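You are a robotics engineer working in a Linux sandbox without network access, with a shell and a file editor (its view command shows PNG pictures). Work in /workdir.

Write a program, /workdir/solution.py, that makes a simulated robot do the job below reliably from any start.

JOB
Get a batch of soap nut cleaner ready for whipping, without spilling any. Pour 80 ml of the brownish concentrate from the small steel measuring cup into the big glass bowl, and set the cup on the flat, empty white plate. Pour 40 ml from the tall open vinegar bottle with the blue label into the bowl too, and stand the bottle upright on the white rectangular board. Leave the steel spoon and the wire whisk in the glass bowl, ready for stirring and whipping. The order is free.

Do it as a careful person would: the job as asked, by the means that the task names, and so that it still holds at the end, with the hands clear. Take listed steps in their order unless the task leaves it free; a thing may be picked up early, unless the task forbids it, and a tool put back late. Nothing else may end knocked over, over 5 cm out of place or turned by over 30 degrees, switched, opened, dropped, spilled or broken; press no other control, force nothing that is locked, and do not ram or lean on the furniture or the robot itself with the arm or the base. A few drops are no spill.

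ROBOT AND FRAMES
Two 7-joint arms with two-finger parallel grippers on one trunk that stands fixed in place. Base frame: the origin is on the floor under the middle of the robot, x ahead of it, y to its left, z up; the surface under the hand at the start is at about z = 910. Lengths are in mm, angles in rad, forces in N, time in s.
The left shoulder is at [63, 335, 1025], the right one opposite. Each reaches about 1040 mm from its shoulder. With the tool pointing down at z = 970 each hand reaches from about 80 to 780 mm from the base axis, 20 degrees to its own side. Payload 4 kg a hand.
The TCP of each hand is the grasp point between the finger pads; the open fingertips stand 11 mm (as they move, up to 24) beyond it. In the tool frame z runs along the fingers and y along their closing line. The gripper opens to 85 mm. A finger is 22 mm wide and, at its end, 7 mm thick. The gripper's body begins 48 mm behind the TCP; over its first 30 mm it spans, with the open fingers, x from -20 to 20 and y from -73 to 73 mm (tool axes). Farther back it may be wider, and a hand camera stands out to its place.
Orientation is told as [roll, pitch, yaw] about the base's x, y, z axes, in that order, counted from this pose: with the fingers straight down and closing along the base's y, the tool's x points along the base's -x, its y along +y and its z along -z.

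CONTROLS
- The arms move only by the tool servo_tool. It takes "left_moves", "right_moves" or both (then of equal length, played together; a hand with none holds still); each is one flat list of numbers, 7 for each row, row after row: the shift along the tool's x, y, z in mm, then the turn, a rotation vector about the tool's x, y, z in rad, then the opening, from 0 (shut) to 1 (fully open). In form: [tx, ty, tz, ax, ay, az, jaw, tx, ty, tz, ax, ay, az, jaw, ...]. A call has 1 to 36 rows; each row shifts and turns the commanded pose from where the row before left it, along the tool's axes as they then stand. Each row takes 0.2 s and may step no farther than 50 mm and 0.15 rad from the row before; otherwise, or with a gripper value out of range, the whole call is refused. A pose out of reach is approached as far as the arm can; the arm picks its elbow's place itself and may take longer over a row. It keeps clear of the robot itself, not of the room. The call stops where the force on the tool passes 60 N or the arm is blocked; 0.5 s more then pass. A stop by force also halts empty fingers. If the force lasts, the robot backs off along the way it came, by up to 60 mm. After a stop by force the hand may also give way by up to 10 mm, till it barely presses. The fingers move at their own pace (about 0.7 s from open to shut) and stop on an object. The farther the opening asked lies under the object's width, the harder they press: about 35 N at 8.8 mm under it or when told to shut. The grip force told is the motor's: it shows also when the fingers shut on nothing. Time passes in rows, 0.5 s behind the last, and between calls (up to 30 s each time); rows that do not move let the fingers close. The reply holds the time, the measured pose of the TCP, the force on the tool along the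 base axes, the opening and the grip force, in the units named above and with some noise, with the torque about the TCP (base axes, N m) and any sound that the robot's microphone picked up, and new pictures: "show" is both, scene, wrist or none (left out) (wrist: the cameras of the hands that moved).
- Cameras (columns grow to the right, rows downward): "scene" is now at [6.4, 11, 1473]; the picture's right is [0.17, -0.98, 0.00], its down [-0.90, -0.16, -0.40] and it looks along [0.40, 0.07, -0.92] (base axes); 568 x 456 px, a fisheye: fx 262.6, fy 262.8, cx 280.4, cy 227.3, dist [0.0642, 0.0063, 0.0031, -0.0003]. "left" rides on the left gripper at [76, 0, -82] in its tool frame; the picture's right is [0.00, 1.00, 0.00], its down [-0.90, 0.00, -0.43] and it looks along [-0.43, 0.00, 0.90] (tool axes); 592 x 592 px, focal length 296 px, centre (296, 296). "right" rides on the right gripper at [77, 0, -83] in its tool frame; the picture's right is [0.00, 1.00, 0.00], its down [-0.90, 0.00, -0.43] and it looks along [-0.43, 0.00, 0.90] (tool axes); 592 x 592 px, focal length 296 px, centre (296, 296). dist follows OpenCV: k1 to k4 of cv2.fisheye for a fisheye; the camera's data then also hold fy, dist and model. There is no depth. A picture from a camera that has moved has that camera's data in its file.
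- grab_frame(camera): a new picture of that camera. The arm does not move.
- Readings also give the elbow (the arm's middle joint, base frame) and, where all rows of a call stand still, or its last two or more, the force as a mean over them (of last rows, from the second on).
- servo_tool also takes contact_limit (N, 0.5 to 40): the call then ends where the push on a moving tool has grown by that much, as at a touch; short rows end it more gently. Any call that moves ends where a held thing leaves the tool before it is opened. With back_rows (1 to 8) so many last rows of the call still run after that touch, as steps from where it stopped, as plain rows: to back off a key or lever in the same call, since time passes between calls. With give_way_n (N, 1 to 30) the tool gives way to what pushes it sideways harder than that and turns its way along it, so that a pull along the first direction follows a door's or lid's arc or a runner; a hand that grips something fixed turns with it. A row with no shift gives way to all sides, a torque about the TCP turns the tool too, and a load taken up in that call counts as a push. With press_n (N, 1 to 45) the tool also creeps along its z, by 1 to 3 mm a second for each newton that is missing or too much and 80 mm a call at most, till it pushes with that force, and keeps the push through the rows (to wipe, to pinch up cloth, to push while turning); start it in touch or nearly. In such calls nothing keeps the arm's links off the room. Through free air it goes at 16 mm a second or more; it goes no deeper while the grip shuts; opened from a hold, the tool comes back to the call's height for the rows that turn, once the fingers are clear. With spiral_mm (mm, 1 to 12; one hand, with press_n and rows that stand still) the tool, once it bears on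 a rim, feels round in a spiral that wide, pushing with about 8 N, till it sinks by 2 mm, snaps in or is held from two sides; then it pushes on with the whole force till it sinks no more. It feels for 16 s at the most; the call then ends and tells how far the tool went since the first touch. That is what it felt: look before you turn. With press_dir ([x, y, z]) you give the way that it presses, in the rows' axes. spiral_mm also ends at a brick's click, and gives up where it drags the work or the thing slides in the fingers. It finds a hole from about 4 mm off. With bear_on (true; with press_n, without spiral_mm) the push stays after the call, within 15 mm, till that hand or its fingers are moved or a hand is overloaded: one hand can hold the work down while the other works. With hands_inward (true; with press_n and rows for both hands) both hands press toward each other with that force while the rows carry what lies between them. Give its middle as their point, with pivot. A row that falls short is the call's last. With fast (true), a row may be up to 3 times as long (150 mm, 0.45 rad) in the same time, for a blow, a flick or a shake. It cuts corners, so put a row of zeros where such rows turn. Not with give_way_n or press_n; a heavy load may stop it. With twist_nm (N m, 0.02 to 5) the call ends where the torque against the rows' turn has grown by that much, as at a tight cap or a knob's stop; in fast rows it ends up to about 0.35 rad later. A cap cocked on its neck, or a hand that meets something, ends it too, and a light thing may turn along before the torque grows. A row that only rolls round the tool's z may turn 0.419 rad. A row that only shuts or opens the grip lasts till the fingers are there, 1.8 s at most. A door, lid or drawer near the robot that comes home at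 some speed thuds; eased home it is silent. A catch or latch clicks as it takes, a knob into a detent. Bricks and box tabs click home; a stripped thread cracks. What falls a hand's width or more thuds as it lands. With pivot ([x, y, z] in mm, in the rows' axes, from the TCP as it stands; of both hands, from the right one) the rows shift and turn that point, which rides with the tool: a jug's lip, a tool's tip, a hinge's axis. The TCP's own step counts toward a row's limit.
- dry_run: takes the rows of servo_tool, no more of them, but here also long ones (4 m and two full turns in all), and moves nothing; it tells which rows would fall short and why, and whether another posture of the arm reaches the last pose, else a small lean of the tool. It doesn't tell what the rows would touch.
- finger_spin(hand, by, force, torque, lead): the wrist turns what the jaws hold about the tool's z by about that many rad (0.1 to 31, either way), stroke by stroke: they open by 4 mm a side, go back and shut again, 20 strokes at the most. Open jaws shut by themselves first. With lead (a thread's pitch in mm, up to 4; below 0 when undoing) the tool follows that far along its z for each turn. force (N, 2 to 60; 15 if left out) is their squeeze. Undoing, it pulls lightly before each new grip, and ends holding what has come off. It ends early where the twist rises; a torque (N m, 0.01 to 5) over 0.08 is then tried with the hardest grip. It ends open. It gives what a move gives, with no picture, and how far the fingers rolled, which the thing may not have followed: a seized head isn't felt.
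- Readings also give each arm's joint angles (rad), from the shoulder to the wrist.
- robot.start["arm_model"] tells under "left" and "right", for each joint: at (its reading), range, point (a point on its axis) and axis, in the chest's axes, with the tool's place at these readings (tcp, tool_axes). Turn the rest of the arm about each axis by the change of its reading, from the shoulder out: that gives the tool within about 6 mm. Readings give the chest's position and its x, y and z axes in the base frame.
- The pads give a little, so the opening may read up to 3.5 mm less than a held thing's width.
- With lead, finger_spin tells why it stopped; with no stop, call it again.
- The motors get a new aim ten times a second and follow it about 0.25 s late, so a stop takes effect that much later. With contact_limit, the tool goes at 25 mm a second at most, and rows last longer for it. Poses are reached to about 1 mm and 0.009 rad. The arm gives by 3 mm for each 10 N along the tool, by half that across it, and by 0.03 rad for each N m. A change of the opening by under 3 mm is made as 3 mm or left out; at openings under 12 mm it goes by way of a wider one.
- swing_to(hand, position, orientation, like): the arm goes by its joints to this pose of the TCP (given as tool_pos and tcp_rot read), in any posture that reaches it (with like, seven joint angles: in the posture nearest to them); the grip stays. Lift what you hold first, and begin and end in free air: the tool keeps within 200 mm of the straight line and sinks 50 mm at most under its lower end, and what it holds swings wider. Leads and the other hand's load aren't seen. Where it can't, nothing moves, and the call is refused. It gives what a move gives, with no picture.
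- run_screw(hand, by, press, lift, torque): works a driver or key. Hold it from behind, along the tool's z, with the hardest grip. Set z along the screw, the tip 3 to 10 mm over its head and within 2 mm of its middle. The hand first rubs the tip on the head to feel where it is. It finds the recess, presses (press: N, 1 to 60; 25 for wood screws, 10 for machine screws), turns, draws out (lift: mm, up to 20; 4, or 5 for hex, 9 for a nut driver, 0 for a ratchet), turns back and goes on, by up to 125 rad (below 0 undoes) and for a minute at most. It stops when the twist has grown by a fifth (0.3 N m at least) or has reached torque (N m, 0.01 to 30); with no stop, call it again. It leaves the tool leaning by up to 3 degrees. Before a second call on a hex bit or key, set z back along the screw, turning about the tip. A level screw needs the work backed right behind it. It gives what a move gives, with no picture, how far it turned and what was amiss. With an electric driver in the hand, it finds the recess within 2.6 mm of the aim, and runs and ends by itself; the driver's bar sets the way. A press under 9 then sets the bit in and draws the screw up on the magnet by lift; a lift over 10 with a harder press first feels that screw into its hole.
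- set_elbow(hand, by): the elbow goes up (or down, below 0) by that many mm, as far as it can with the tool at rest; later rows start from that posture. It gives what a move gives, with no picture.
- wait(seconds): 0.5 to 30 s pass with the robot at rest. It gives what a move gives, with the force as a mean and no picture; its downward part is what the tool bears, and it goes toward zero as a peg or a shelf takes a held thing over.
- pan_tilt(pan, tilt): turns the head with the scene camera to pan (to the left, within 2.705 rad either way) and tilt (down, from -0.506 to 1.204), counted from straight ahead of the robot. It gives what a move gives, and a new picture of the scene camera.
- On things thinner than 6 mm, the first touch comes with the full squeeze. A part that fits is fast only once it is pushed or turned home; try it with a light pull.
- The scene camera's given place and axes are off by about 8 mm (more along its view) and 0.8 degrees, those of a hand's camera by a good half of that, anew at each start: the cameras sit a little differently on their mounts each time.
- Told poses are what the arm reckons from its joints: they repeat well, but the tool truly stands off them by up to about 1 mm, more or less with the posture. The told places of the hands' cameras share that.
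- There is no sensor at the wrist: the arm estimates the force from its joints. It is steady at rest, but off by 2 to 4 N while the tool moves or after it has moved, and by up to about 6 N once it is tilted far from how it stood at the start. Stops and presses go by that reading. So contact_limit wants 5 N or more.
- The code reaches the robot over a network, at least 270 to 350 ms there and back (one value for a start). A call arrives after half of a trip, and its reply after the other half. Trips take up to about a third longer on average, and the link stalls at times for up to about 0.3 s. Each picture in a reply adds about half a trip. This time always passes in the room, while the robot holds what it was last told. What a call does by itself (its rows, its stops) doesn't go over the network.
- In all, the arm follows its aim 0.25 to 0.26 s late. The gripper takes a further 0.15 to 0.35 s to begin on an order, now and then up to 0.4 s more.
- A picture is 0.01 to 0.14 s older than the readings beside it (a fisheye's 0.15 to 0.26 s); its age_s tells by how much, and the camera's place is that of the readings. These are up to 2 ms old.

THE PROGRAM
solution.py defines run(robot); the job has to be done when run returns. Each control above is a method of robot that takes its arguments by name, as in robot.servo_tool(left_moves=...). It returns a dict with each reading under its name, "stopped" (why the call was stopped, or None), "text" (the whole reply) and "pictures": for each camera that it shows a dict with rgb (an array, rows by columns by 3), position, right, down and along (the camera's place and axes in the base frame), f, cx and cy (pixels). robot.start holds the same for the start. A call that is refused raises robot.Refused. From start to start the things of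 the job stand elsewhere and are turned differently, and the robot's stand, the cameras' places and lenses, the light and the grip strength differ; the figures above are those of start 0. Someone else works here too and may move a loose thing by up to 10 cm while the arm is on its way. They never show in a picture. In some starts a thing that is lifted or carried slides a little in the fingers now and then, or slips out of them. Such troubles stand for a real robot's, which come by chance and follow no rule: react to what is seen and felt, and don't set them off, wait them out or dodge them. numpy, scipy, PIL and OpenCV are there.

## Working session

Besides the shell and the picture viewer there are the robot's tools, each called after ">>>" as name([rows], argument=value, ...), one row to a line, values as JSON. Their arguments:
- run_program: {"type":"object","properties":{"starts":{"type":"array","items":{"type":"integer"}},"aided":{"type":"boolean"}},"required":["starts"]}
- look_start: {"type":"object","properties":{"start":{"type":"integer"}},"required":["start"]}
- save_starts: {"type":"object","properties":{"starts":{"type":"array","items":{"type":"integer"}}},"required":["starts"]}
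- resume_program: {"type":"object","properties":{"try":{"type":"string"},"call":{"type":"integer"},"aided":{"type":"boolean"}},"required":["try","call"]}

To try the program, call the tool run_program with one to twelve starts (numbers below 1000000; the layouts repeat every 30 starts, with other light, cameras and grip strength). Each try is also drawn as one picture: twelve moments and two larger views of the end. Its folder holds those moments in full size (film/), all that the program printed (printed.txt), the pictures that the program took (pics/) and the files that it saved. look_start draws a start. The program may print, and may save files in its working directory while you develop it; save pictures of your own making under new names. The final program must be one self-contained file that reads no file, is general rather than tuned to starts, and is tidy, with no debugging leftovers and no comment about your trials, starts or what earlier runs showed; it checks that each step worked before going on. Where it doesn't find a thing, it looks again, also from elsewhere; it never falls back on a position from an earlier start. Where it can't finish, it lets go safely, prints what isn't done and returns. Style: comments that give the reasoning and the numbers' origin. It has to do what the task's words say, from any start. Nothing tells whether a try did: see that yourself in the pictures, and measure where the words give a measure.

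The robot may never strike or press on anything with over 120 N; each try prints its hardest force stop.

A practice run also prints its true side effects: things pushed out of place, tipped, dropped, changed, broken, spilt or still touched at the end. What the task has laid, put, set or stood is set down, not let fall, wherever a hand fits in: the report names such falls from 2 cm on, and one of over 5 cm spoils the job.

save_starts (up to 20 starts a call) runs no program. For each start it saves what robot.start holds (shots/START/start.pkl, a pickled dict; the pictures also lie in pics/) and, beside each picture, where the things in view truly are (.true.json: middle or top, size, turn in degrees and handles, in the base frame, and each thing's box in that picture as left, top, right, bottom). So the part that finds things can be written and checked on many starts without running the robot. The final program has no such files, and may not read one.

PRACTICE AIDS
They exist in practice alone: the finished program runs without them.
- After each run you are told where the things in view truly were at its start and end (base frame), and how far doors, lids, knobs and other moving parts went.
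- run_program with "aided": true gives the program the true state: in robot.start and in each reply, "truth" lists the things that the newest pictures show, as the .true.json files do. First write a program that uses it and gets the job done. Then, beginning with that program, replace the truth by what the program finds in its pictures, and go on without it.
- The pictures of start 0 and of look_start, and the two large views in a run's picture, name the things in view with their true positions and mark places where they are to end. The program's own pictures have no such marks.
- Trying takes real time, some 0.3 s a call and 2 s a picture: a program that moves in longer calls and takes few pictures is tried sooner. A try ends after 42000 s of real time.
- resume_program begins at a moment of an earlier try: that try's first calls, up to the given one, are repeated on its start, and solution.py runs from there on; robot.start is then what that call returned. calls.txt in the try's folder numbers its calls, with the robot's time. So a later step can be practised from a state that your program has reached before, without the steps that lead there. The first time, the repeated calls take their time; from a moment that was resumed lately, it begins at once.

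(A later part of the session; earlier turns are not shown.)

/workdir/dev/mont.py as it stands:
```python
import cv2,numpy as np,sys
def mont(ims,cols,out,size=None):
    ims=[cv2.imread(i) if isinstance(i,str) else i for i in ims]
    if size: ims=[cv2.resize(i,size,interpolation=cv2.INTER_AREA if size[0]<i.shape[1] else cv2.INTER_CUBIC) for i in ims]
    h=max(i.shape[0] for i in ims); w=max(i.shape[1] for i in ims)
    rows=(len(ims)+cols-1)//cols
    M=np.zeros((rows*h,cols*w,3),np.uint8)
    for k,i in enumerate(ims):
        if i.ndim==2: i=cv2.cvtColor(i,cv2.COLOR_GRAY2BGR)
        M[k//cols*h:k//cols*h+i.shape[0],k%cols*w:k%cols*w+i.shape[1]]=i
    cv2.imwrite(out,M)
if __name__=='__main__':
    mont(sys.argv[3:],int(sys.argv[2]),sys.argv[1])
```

View /workdir/v/a.png

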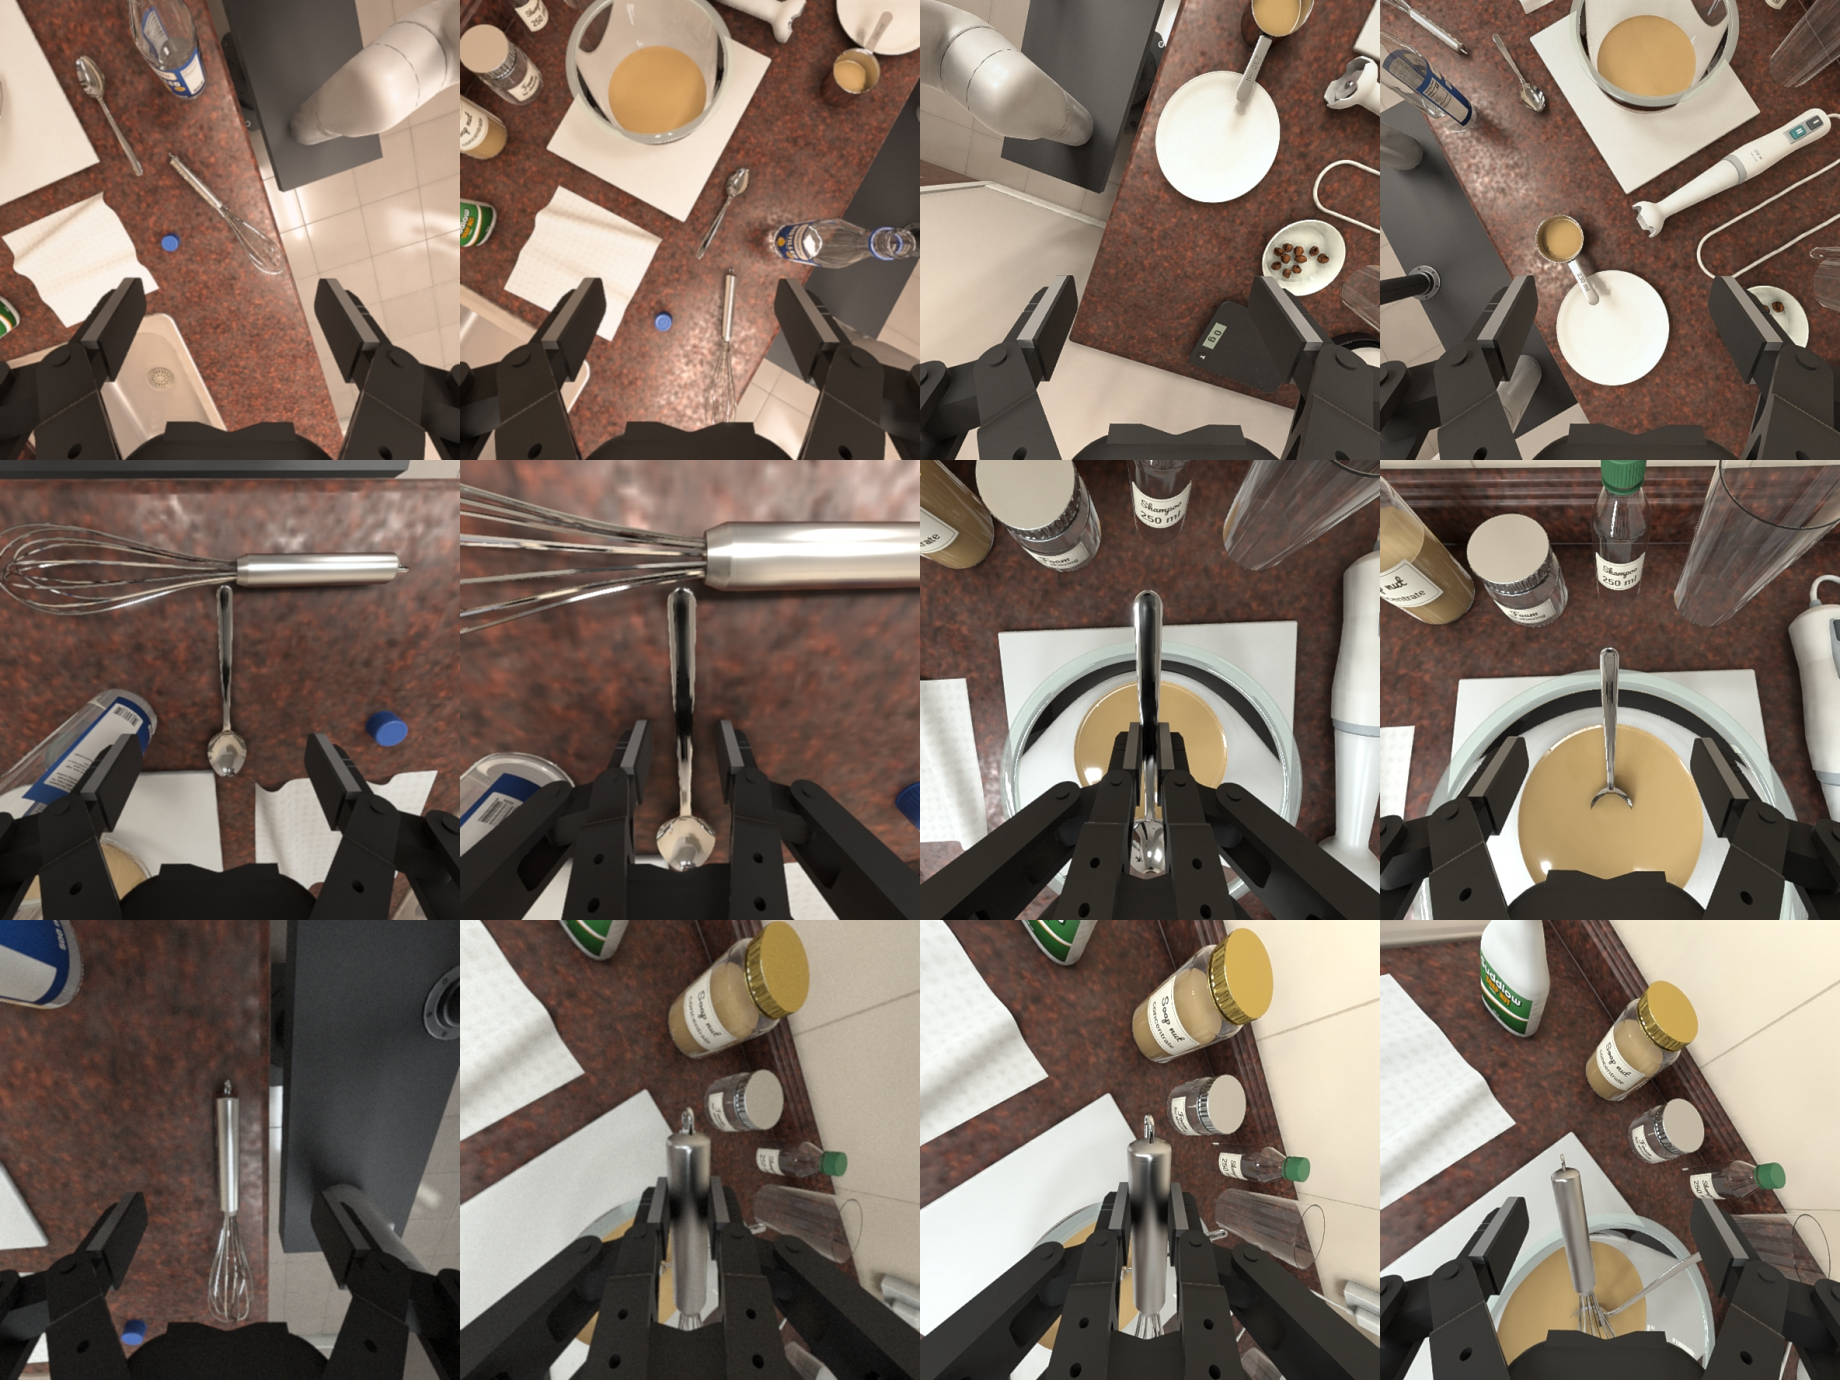

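```bash
cd /workdir; ls; ls src dev runs 2>/dev/null; cat src/a_head.py
```

```text
dev
pics
runs
shots
solution.py
src
start0
v
dev:
base.py
calib0.py
e1.py
e2.py
e3.py
e4.py
g1.py
kin.py
ld.py
mont.py
p1.py
p2.py
p3.py
spy.py
tab.py

runs:
002_start1
004_start0
005_start0
006_start0
007_start1
007_start11
007_start16
007_start3
007_start4
007_start8

src:
a_head.py
b_arm.py
"""Gets a batch of soap nut cleaner ready for whipping.

The right hand pours, first from the measuring cup and then from the bottle.
Meanwhile the left hand's camera watches the liquid in the bowl: the bowl
flares, so the width of the surface tells how much has arrived, however full
the vessel was.  The left hand then leans the spoon and the whisk in the bowl.
They go in last because they would hide the surface.

Lengths are in mm, volumes in ml and angles in degrees unless marked otherwise.
"""
import itertools
from collections import namedtuple

import cv2
import numpy as np
from scipy import ndimage
from scipy.optimize import least_squares
from scipy.spatial.transform import Rotation

# The things' shapes, measured on rectified pictures of the hand cameras.
COUNTER = 910.0
BOARD_TOP = COUNTER + 8
BOARD_HALF = np.array([150.0, 180.0])
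BOWL_RADIUS, BOWL_TOP = 124.0, BOARD_TOP + 105
PLATE_RADIUS, PLATE_TOP = 99.5, COUNTER + 20
CUP_RADIUS, CUP_HEIGHT = 39.0, 52.0
BOTTLE_RADIUS, BOTTLE_HEIGHT = 33.0, 233.0

UP = np.array([0.0, 0.0, 1.0])
TOOL_DOWN = np.diag([-1.0, 1.0, -1.0])  # the tool's axes at roll = pitch = yaw = 0
# A swing may sink by 50 mm; from here the fingers still pass over the bottle.
SWING_HEIGHT = COUNTER + BOTTLE_HEIGHT + 95


class Trouble(Exception):
    """A step could not be done as planned."""


# ---------------------------------------------------------------- geometry

def unit(vector):
    return np.asarray(vector, float) / np.linalg.norm(vector)


def heading(azimuth):
    """The level unit vector at this angle from the base's x."""
    return np.array([np.cos(np.radians(azimuth)), np.sin(np.radians(azimuth)), 0.0])


def azimuth_of(vector):
    return float(np.degrees(np.arctan2(vector[1], vector[0])))


def wrapped(angle):
    return (angle + 180) % 360 - 180


def at_height(point, z):
    return np.array([point[0], point[1], z], float)


def apart(a, b):
    """The distance of two points seen from above."""
    return float(np.hypot(a[0] - b[0], a[1] - b[1]))


def rotation(rotvec):
    return cv2.Rodrigues(np.asarray(rotvec, float))[0]


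def rotvec_of(matrix):
    return Rotation.from_matrix(matrix).as_rotvec()


def tipped(azimuth, angle):
    """The rotation that leans an upright thing's top toward this azimuth."""
    return rotation(heading(azimuth + 90) * np.radians(angle))


class Pose(namedtuple("Pose", "p R")):
    """A place and three axes (the columns of R)."""

    def times(self, other):
        return Pose(self.p + self.R @ other.p, self.R @ other.R)

    def inverse(self):
        return Pose(-self.R.T @ self.p, self.R.T)

    def points(self, local):
        return np.asarray(local, float) @ self.R.T + self.p

    def shifted(self, by):
        return Pose(self.p + by, self.R)

    def at_height(self, z):
        return Pose(at_height(self.p, z), self.R)

    def gap_to(self, other):
        """How far the other pose is away, in mm and in rad."""
        return np.linalg.norm(other.p - self.p), np.linalg.norm(rotvec_of(self.R.T @ other.R))


def upright(point, azimuth):
    """The pose of a standing thing whose x points along this azimuth."""
    return Pose(np.asarray(point, float), rotation(UP * np.radians(azimuth)))


def tool_pose(point, azimuth, dip, camera_on_top=True):
    """The fingers point along the azimuth and dip that far under the horizon."""
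    level, dip = heading(azimuth), np.radians(dip)
    z = level * np.cos(dip) - UP * np.sin(dip)
    x = (level * np.sin(dip) + UP * np.cos(dip)) * (1 if camera_on_top else -1)
    return Pose(np.asarray(point, float), np.column_stack([x, np.cross(z, x), z]))


def camera_pose(point, azimuth, dip):
    """The tool pose that puts the hand's camera at this point."""
    pose = tool_pose(point, azimuth, dip)
    return pose.shifted(-pose.R @ [77.0, 0.0, -83.0])


def steps_along(start, way, step, turn):
    """Poses from the start through the way, at most step mm and turn rad apart."""
    for goal in way:
        spin = rotvec_of(start.R.T @ goal.R)
        count = int(max(np.linalg.norm(goal.p - start.p) / step, np.linalg.norm(spin) / turn)) + 1
        for share in np.arange(1, count + 1) / count:
            yield Pose(start.p + share * (goal.p - start.p), start.R @ rotation(share * spin))
        start = goal
```

```bash
cd /workdir; cat src/b_arm.py
```

```text
# ---------------------------------------------------------------- the arms

# Balls (x, y, z, radius in the tool frame) that cover knuckles, palm, wrist
# and the camera's housing.
HAND_BALLS = np.array(
    [[0, y, -62, 22] for y in (-52, 52)] + [[0, y, -90, 22] for y in (-40, 40)]
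    + [[0, 0, -80, 32], [0, 0, -120, 42]] + [[0, 0, z, 48] for z in (-170, -215, -260, -310)]
    + [[80, y, -95, 22] for y in (-45, -15, 15, 45)], float)
LINK_RADIUS = 55.0


def clearance(balls, obstacles):
    """The least gap between balls and upright cylinders (x, y, radius, top)."""
    obstacles = np.asarray(obstacles, float)
    beside = np.linalg.norm(balls[:, None, :2] - obstacles[:, :2], axis=2) - obstacles[:, 2]
    above = balls[:, None, 2] - obstacles[:, 3]
    outside = np.hypot(np.maximum(beside, 0), np.maximum(above, 0))
    return float((outside + np.minimum(np.maximum(beside, above), 0) - balls[:, None, 3]).min())


class Kinematics:
    """Foretells the postures that rows lead to.

    The robot keeps clear of itself only, and its elbow may drift into a joint's
    stop halfway through a pour, so whole ways are tried on this model first.
    """

    def __init__(self, start, side):
        model = start["arm_model"][side]
        chest = np.array(start["chest position"])
        self.home = np.array(model["at"])
        self.low, self.high = np.array(model["range"]).T
        self.pivots = np.array(model["point"]) + chest
        self.axes = np.array([unit(axis) for axis in model["axis"]])
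        self.tool = Pose(np.array(model["tcp"]) + chest, np.array(model["tool_axes"]).T)

    def forward(self, joints):
        """The tool's pose, and each joint's pivot and axis."""
        turn, shift, pivots, axes = np.eye(3), np.zeros(3), [], []
        for pivot, axis, angle in zip(self.pivots, self.axes, joints - self.home):
            pivots.append(turn @ pivot + shift)
            axes.append(turn @ axis)
            turn = turn @ rotation(axis * angle)
            shift = pivots[-1] - turn @ pivot
        return Pose(shift, turn).times(self.tool), np.array(pivots), np.array(axes)

    def solve(self, goal, joints):
        """The joints nearest to the given ones that reach the goal, or None."""
        for _ in range(12):
            pose, pivots, axes = self.forward(joints)
            # 300 mm, the hand's length, weigh as much as one rad.
            error = np.r_[(goal.p - pose.p) / 300, rotvec_of(goal.R @ pose.R.T)]
            if np.linalg.norm(error) < 0.004:
                return joints
            jacobian = np.vstack([np.cross(axes, pose.p - pivots).T / 300, axes.T])
            change = jacobian.T @ np.linalg.solve(jacobian @ jacobian.T + 1e-3 * np.eye(6), error)
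            joints = joints + change * min(1, 0.4 / np.abs(change).max())
        return None

    def posture(self, goal, swivel):
        """Joints for the goal with the elbow leant outward by swivel from straight up.

        Shoulder and wrist are nearly ball joints of z-y-z angles, which gives
        a first guess in closed form.
        """
        shoulder, elbow, wrist = self.pivots[[1, 3, 5]]
        upper, fore = np.linalg.norm(elbow - shoulder), np.linalg.norm(wrist - elbow)
        span = goal.p - goal.R[:, 2] * np.linalg.norm(self.tool.p - wrist) - shoulder
        cosine = (span @ span - upper ** 2 - fore ** 2) / (2 * upper * fore)
        if abs(cosine) >= 1:
            return None
        bend, along = np.arccos(cosine), unit(span)
        lean = rotation(-along * np.radians(swivel) * np.sign(shoulder[1]))
        hinge = lean @ unit(np.cross(UP, along))
        rise = np.arctan2(fore * np.sin(bend), upper + fore * cosine)
        link = rotation(-hinge * rise) @ along
        arm = np.column_stack([np.cross(hinge, link), hinge, link])
        signs = np.ones(7)
        links = [UP, elbow - shoulder, wrist - elbow, self.tool.R[:, 2]]
        signs[::2] = np.sign((self.axes[::2] * links).sum(axis=1))
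        chain = np.eye(3)
        for index, angle in enumerate(signs * self.home):
            chain = chain @ rotation([0, angle, 0] if index % 2 else [0, 0, angle])
        hand = (arm @ rotation([0, bend, 0])).T @ goal.R @ self.tool.R.T @ chain
        first, last = Rotation.from_matrix([arm, hand]).as_euler("ZYZ")
        return self.solve(goal, signs * np.r_[first, bend, last])

    def margin(self, joints):
        """How far (rad) the tightest joint is from its stop, or the arm from stretched."""
        return min(np.minimum(joints - self.low, self.high - joints).min(), joints[3] - 0.3)

    def balls(self, joints, gap):
        """Balls that cover the forearm and the hand with its fingers this far open."""
        pose, pivots, _ = self.forward(joints)
        fingers = [[0, side * (gap / 2 + out), z, radius] for side in (-1, 1)
                   for out, z, radius in ((2, 2, 11), (10, -27, 16))]
        local = np.vstack([HAND_BALLS, fingers])
        forearm = np.linspace(pivots[3], pivots[5], 6)
        return np.vstack([np.c_[pose.points(local[:, :3]), local[:, 3]],
                          np.c_[forearm, np.full(6, LINK_RADIUS)]])

    def rate(self, joints, legs, floor=0.0):
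        """How safely the legs (way, obstacles, finger gap) can be run from these joints.

        1 stands for 0.3 rad of room in every joint and 25 mm around the arm,
        0 or less for a way that fails.  Gives up once under the floor.
        """
        if joints is None:
            return -1.0
        pose, worst = self.forward(joints)[0], 1.0
        for way, obstacles, gap in legs:
            for pose in steps_along(pose, way, 50, 0.2):
                joints = self.solve(pose, joints)
                if joints is None:
                    return -1.0
                room = clearance(self.balls(joints, gap), obstacles)
                worst = min(worst, self.margin(joints) / 0.3, room / 25)
                if worst <= floor:
                    return worst
        return worst


class Arm:
    """Moves one arm through poses given in the base frame."""

    def __init__(self, robot, side, readings):
        self.robot, self.side, self.readings = robot, side, readings
        self.model = Kinematics(robot.start, side)
        self.opening = 1.0
        self.aim = self.pose

    def read(self, name):
        return np.array(self.readings[f"{self.side}_{name}"], float)

    @property
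    def pose(self):
        turn = Rotation.from_euler("xyz", self.read("tcp_rot")).as_matrix()
        return Pose(self.read("tool_pos"), turn @ TOOL_DOWN)

    @property
    def joints(self):
        return self.read("joint angles")

    @property
    def gap(self):
        return float(self.read("finger_gap"))

    def play(self, rows, **options):
        """Runs the rows and tells why they stopped, if they did."""
        for first in range(0, len(rows), 36):
            moves = [float(value) for row in rows[first:first + 36] for value in row]
            self.readings.update(self.robot.servo_tool(**{f"{self.side}_moves": moves}, **options))
            if self.readings["stopped"]:
                break
        return self.readings["stopped"]

    def rows(self, start, way, step, turn):
        rows = []
        for pose in steps_along(start, way, step, turn):
            change = start.inverse().times(pose)
            rows.append([*change.p, *rotvec_of(change.R), self.opening])
            start = pose
        return rows

    def try_move(self, *way, step=40.0, turn=0.13, **options):
        """Goes along the way and tells why it stopped, if it did."""
        stopped = self.play(self.rows(self.aim, way, step, turn), **options)
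        # Rows count from the commanded pose, which is lost after a stop or a miss.
        shift, spin = self.pose.gap_to(way[-1])
        self.aim = self.pose if stopped or shift > 4 or spin > 0.03 else way[-1]
        return stopped

    def move(self, *way, **options):
        stopped = self.try_move(*way, **options)
        shift, spin = self.pose.gap_to(way[-1])
        if stopped or shift > 8 or spin > 0.06:
            raise Trouble(f"the {self.side} arm ended {shift:.0f} mm short ({stopped})")

    def swing(self, pose, joints):
        angles = Rotation.from_matrix(pose.R @ TOOL_DOWN).as_euler("xyz")
        self.readings.update(self.robot.swing_to(
            hand=self.side, position=pose.p.tolist(), orientation=angles.tolist(),
            like=joints.tolist()))
        self.aim = self.pose

    def set_gap(self, gap):
        """Drives the fingers to this opening; 0 grips as hard as they can."""
        self.opening = float(np.clip(gap / 85, 0, 1))
        self.play([[0, 0, 0, 0, 0, 0, self.opening]] * 3)

    def wait(self, seconds):
        self.readings.update(self.robot.wait(seconds=seconds))
```

```bash
cd /workdir; cat dev/e4.py; echo ------; cat dev/spy.py; echo ------; cat dev/ld.py; echo -----; cat dev/calib0.py; echo -----; cat dev/g1.py
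```

```text
def high_over(model,pose):
    out=pose.p-model.pivots[1]
    lean=np.interp(np.hypot(*out[:2]),[200,450],[5,25])*np.interp(-pose.R[2,2],[.85,.98],[0,1])
    return Pose(at_height(pose.p,SWING_HEIGHT)-lean*2*heading(azimuth_of(out)),tipped(azimuth_of(out)+180,lean)@pose.R)
def best(arm,options):
    top=(-9,None,None)
    for key,legs in options:
        for sw in (30,50):
            H=high_over(arm.model,legs[0][0][0]); q=arm.model.posture(H,sw); r=arm.model.rate(q,legs,max(top[0],0))
            if r>top[0]: top=(r,key,legs,H,q)
            if r>=.6: return top
    return top
def bowl_obs(bowl): return [[*bowl[:2],100,962]]+[[*(bowl+116*heading(a))[:2],9,1023] for a in range(0,360,10)]
SURVEY={'left':[tool_pose([290,420,1238],-110,80),camera_pose([450,300,1350],-60,62)],'right':[tool_pose([290,-410,1238],110,80),camera_pose([430,-150,1350],60,62)]}
def tool_options(name,c,az,bowl,obs):
    for (out,roll),top,long in itertools.product(((0,0),(-30,0),(30,15),(-60,-15)) if name=='spoon' else ((70,35),(100,45),(45,25),(-70,-35)),(False,True),(0,1)):
        if name=='spoon': grip=tool_pose([-20,0,26],0,90,top); slope=37; rim=np.array([-70,0,6.])
        else: grip=tool_pose([-95,0,26],0,90,top); slope=33; rim=np.array([-60,0,5.])
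        G=upright(c,az).times(grip)
        def lean(sl,up):
            R=tipped(out+180,sl)@upright(c,out+180).R@rotation([np.radians(roll),0,0])
            return Pose(at_height(bowl,1023+up)+113*heading(out)-R@rim,R).times(grip)
        turn=wrapped(out+180-az); turn-=long*360*np.sign(turn)
        mid=at_height(bowl,1090)+[-190,190,0]
        way=[Pose(G.at_height(1090).p*(1-k)+k*mid,rotation(UP*np.radians(turn*k))@G.R) for k in(0,.33,.67,1)]
        yield (out,roll,top,long),[([G.shifted(UP*90)],obs,85),([G,*way,lean(slope/2,70)],obs,30),([lean(slope,0)],obs[-2:],30)]
def run(robot):
    rd=dict(robot.start); Lf=Arm(robot,'left',rd); R=Arm(robot,'right',rd); T=robot.T
    def snap(cam,tag): robot.grab_frame(camera=cam); print('SNAP',cam,tag,rd['t'])
    at=lambda n,z=910:at_height(T[n]['centre'],z)
    for arm in (Lf,R):
        for P in SURVEY[arm.side]: arm.swing(P,arm.model.posture(P,25)); snap(arm.side,'survey')
    bowl=at('glass bowl')
    def obs(): b=at('vinegar bottle'); return bowl_obs(bowl)+[[*b[:2],33,1065],[*b[:2],16,1143]]
    def go(arm,options,tag):
        r=best(arm,options); print('PLAN',tag,r[:2])
        if r[0]<=.1: return None
        arm.swing(r[3],r[4]); arm.move(r[2][0][0][0]); snap(arm.side,tag); return r[2]
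    a=T['measuring cup']['yaw']+180; c=at('measuring cup')+43.5*heading(a)
    if go(R,[(0,[([upright(c,a).times(tool_pose([-72,0,105],0,45))],obs(),85)])],'cup'): R.move(R.aim.at_height(SWING_HEIGHT))
    if go(R,[(a,[([upright(at('vinegar bottle'),a).times(tool_pose([-85,0,175],0,22))],obs(),85)]) for a in(80,100,120,60)],'bottle'): R.move(R.aim.at_height(SWING_HEIGHT))
    P=SURVEY['right'][0]; R.swing(P,R.model.posture(P,25)); snap('scene','all')
    for name in('spoon','whisk'):
        opts=lambda:tool_options(name,at(name),T[name]['yaw'],bowl,obs())
        legs=go(Lf,opts(),name)
        if not legs: continue
        if apart(legs[1][0][0].p,next(opts())[1][1][0][0].p)>3:
            Lf.move(high_over(Lf.model,Lf.aim)); legs=go(Lf,opts(),name)
            if not legs: continue
        Lf.set_gap(36 if name=='spoon' else 45); G=legs[1][0][0]; Lf.move(G,step=20); snap('left','at'+name); Lf.set_gap(0)
        Lf.try_move(*legs[1][0][1:]); snap('left','held'+name); P=legs[2][0][0]
        Lf.try_move(P.shifted(UP*25),step=20); Lf.try_move(P.shifted(UP*2),step=4,contact_limit=6); snap('left','in'+name); Lf.set_gap(40); Lf.move(Lf.aim.shifted(UP*60),step=20); Lf.set_gap(85); snap('left','left'+name)
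        Lf.try_move(P.at_height(1150),P.at_height(SWING_HEIGHT).shifted([-100,40,0]))
------


import time as _time
_log=open('log.txt','w',buffering=1)
def dbg(*a): print(*a,file=_log)
class _Spy:
    def __init__(s,robot):
        s._r=robot; s.start=robot.start; s.Refused=robot.Refused; s.T={}; s.n=0; s.t=0; s.t0=_time.time(); s._see(robot.start,'start')
    def _see(s,rep,name):
        s.t=rep.get('t',s.t)
        for t in rep.get('truth') or []:
            if t['name'] not in('measuring cup','glass bowl','side plate','vinegar bottle','white board','spoon','whisk','lid'): continue
            o=s.T.get(t['name']); s.T[t['name']]=t
            if o is None or np.abs(np.r_[np.array(o['centre'])-t['centre'],o['yaw']-t['yaw'],o['tilt']-t['tilt']]).max()>0:
                dbg('  TRUE',s.n,t['name'],t['centre'],t['yaw'],t['tilt'],t.get('handles',''))
    def __getattr__(s,name):
        f=getattr(s._r,name)
        def call(**kw):
            rep=f(**kw); s.n+=1
            h=kw.get('hand') or ('left' if 'left_moves' in kw else 'right')
            info=kw.get('camera') or (rep['text'][:200] if name=='dry_run' else f"{h} {rep[h+'_tool_pos']} q{np.round(rep[h+'_joint angles'],2).tolist()} F{rep[h+'_contact_force']} T{rep[h+'_torque']} gap {rep[h+'_finger_gap']} {rep['stopped'] or ''} {[l for l in rep['text'].splitlines() if 'sound' in l or 'hear' in l] or ''}")
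            dbg(f"CALL {s.n} t={rep.get('t',s.t)} real={_time.time()-s.t0:.0f} {name} {info}")
            s._see(rep,name); return rep
        return call
_run=run
def run(robot):
    np.set_printoptions(suppress=True,precision=2,linewidth=200)
    _run(_Spy(robot))
------
import sys; sys.path.insert(0,'/workdir/dev')
import pickle,glob,cv2,numpy as np
from mont import mont
np.set_printoptions(suppress=True,linewidth=200,precision=2)
def L(run,i): return pickle.load(open(glob.glob(f'/workdir/runs/{run:03d}_*/s{i:02d}_*.pkl')[0],'rb'))
def bgr(p): return np.ascontiguousarray(p['rgb'][...,::-1])
def crop(p,u,v,w,h,k):
    im=bgr(p) if isinstance(p,dict) else p
    return cv2.resize(im[v:v+h,u:u+w],None,fx=k,fy=k,interpolation=cv2.INTER_CUBIC)
def plane(V,o,ex,ey,xr,yr,res,grid=10):
    """metric picture of the plane o+x ex+y ey, y upward"""
    X,Y=np.meshgrid(np.arange(xr[0],xr[1],res),np.arange(yr[1],yr[0],-res))
    uv=(V.px if hasattr(V,'px') else V.pixel)(np.asarray(o,float)+X[...,None]*np.asarray(ex,float)+Y[...,None]*np.asarray(ey,float)).astype(np.float32)
    im=cv2.remap(np.ascontiguousarray(np.asarray(V.rgb)[...,::-1]).astype(np.uint8),uv[...,0],uv[...,1],cv2.INTER_CUBIC)
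    if grid:
      for x in range(int(np.ceil(xr[0]/grid))*grid,int(xr[1]),grid):
        for y in range(int(np.ceil(yr[0]/grid))*grid,int(yr[1]),grid): cv2.circle(im,(int((x-xr[0])/res),int((yr[1]-y)/res)),1,(0,255,0),-1)
        if x%(2*grid)==0: cv2.putText(im,str(x),(int((x-xr[0])/res)-8,10),0,.35,(0,255,255))
      for y in range(int(np.ceil(yr[0]/grid/2))*grid*2,int(yr[1]),2*grid): cv2.putText(im,str(y),(0,int((yr[1]-y)/res)+3),0,.35,(0,200,255))
    return im
import json,os
def rundir(run): return glob.glob(f'/workdir/runs/{run:03d}_*')[0] if isinstance(run,int) else f'/workdir/runs/{run[0]:03d}_start{run[1]}'
def pics(run):
    d=rundir(run)
    return [f[:-5] for f in sorted(glob.glob(d+'/pics/*.json'),key=lambda f:int(os.path.basename(f).split('_')[0])) if 'true' not in f]
def pic(f):
    p=json.load(open(f+'.json')); p['rgb']=np.ascontiguousarray(cv2.imread(f+'.png')[...,::-1]); p['file']=f; return p
def tagged(run):
    d=rundir(run)
    tags=[l.split()[1:4] for l in open(d+'/printed.txt') if l.startswith('SNAP')]
    return [(t[0],t[1],float(t[2]),f) for t,f in zip(tags,pics(run)[3:])]
-----
import sys; sys.path.insert(0,'/workdir/dev')
from ld import *
from base import rv,unit
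from scipy.optimize import least_squares
class View:
    def __init__(s,p,m=np.zeros(6)):
        s.p=p; s.rgb=p['rgb']; A=np.column_stack([p['right'],p['down'],p['along']])
        s.pos=np.array(p['position'])+A@m[:3]; s.A=A@rv(m[3:6]); s.f=p['f']*(1+(m[6] if len(m)>6 else 0)); s.c=np.array([p['cx'],p['cy']])-.5; s.k=m[7] if len(m)>7 else 0
    def rays(s,uv):
        d=(np.asarray(uv,float)-s.c)/s.f; d=d*(1+s.k*(d**2).sum(-1,keepdims=True))
        return np.concatenate([d,np.ones(d.shape[:-1]+(1,))],-1)@s.A.T
    def onz(s,uv,z):
        d=s.rays(uv); return s.pos+d*((z-s.pos[2])/d[...,2])[...,None]
    def px(s,P):
        q=(np.asarray(P,float)-s.pos)@s.A; return q[...,:2]/q[...,2:]*s.f+s.c
    def ortho(s,x0,x1,y0,y1,z,res):
        X,Y=np.meshgrid(np.arange(x0,x1,res),np.arange(y0,y1,res),indexing='ij')
        uv=s.px(np.stack([X,Y,np.full_like(X,z,dtype=float)],-1)).astype(np.float32)
        return cv2.remap(s.rgb,uv[...,0],uv[...,1],cv2.INTER_CUBIC)
def matches(ps):
    sift=cv2.SIFT_create(contrastThreshold=.012); F=[]
    for p in ps:
        im=p['rgb'].astype(np.float32); b=cv2.GaussianBlur(im,(0,0),2)
        m=((b[...,0]-b[...,1])/(b[...,0]+10)>.1)&((b[...,1]-b[...,2])<(b[...,0]-b[...,1]))
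        m=cv2.erode(m.astype(np.uint8),np.ones((11,11)))
        k,d=sift.detectAndCompute(p['rgb'][...,0],m); F.append((np.array([x.pt for x in k]),d))
    M=[]
    for i in range(len(ps)):
        for j in range(i):
            a=View(ps[i]).onz(F[i][0],910); b=View(ps[j]).onz(F[j][0],910)
            mask=(np.linalg.norm(a[:,None,:2]-b[None,:,:2],axis=2)<35).astype(np.uint8)
            mm=cv2.BFMatcher().knnMatch(F[i][1],F[j][1],2,mask)
            g=[m[0] for m in mm if len(m)==2 and m[0].distance<.65*m[1].distance]
            if len(g)>15: M.append((i,j,F[i][0][[m.queryIdx for m in g]]-.25,F[j][0][[m.trainIdx for m in g]]-.25))
    return M
def calib(ps,n=6,M=None,verbose=True):
    M=M or matches(ps)
    def res(m,split=False):
        V=[View(p,m) for p in ps]; r=[]
        for i,j,a,b in M:
            A=V[i].onz(a,910);B=V[j].onz(b,910)
            r.append(((A-B)[:,:2]*300/np.maximum(np.linalg.norm(A-V[i].pos,axis=1),np.linalg.norm(B-V[j].pos,axis=1))[:,None]))
        return r if split else np.concatenate(r).ravel()
    s=least_squares(res,np.zeros(n),loss='soft_l1',f_scale=.4,x_scale=[1,1,1,.003,.003,.003,.003,.003][:n])
    if verbose: print(s.x[:3],np.degrees(s.x[3:6]),s.x[6:]*100,'med %.3f'%np.median(np.abs(s.fun)),[(i,j,len(r),np.median(r,0).round(1).tolist()) for (i,j,_,_),r in zip(M,res(s.x,True))] if n==6 else '')
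    return s.x
if __name__=='__main__':
    S=pickle.load(open('/workdir/shots/0/start.pkl','rb'))['pictures']
    for ps in ([S['right']]+[L(5,i) for i in(0,1,11,12,13)]+[L(4,0)],[S['right']]+[L(5,i) for i in(0,1)],[S['left']]+[L(5,i) for i in(2,3,4)]+[L(4,5)],[S['left']]+[L(5,i) for i in(2,3)]):
        M=matches(ps); calib(ps,6,M); calib(ps,8,M)
-----
from calib0 import *
from scipy import ndimage
mL=np.r_[-3.65,2.96,-11.64,np.radians([0.09,-0.02,0.09])]
ang=np.linspace(0,2*np.pi,360,endpoint=False); D=np.c_[np.cos(ang),np.sin(ang),0*ang]
def edge(V,c,z,r,mode='B'):
    im=V.rgb.astype(float); ch={'B':im[...,2],'Y':im@[.3,.59,.11],'C':im[...,2]/(im[...,0]+1)}[mode]
    for span in (8,3.5):
        rr=np.linspace(-span,span,57)
        uv=V.px(np.r_[c,z]+D[:,None]*(r+rr)[None,:,None])
        pr=ndimage.map_coordinates(ch,[uv[...,1],uv[...,0]],order=1)
        lo=pr[:,:6].mean(1,keepdims=True); hi=pr[:,-6:].mean(1,keepdims=True)
        e=r-span+2*span*np.clip(.5+((lo+hi)/2-pr)/(np.maximum(hi-lo,1e-3)*.4),0,1).mean(1)
        A=np.c_[D[:,:2],np.ones(360)]; w=np.ones(360)
        for i in range(10):
            s=np.linalg.lstsq(A*w[:,None],e*w,rcond=None)[0]; res=e-A@s; w=1/np.sqrt(1+(res/(2*np.median(abs(res))))**4)
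        pts=V.px(np.r_[c,z]+D*e[:,None]); c=c+s[:2]; r=s[2]
    return c,r,np.median(abs(res)),pts[w>.5]
def fit3(Vs,r0=84):
    E=[edge(V,np.array([635.,100]),955,r0)[3] for V in Vs]
    s=least_squares(lambda x:np.concatenate([np.linalg.norm(V.onz(e,x[2])[:,:2]-x[:2],axis=1)-x[3] for V,e in zip(Vs,E)]),[635,100,955,84],loss='soft_l1',f_scale=.2)
    return s.x,np.median(abs(s.fun))
if __name__=='__main__':
    T=tagged(6)
    Vs=[View(pic(t[3]),mL) for t in T if t[1] in('cal','watch')]
    print(fit3([View(L(5,i),mL) for i in(4,5,6)]+Vs[1:3]))
    print(fit3(Vs[1:3])); print(fit3([Vs[3]]+[View(pic(t[3]),mL) for t in T if t[:2]==('left','end')],88))
    for c,tag,t,f in T:
        if c=='left' and tag!='cal':
            V=View(pic(f),mL); o=[edge(V,np.array([635.,100]),955,87,m) for m in 'BYC']
            print(tag,t,o[0][0],' '.join('%.3f (%.2f)'%x[1:3] for x in o),V.rgb[240:260,290:310].mean((0,1)).round())
```

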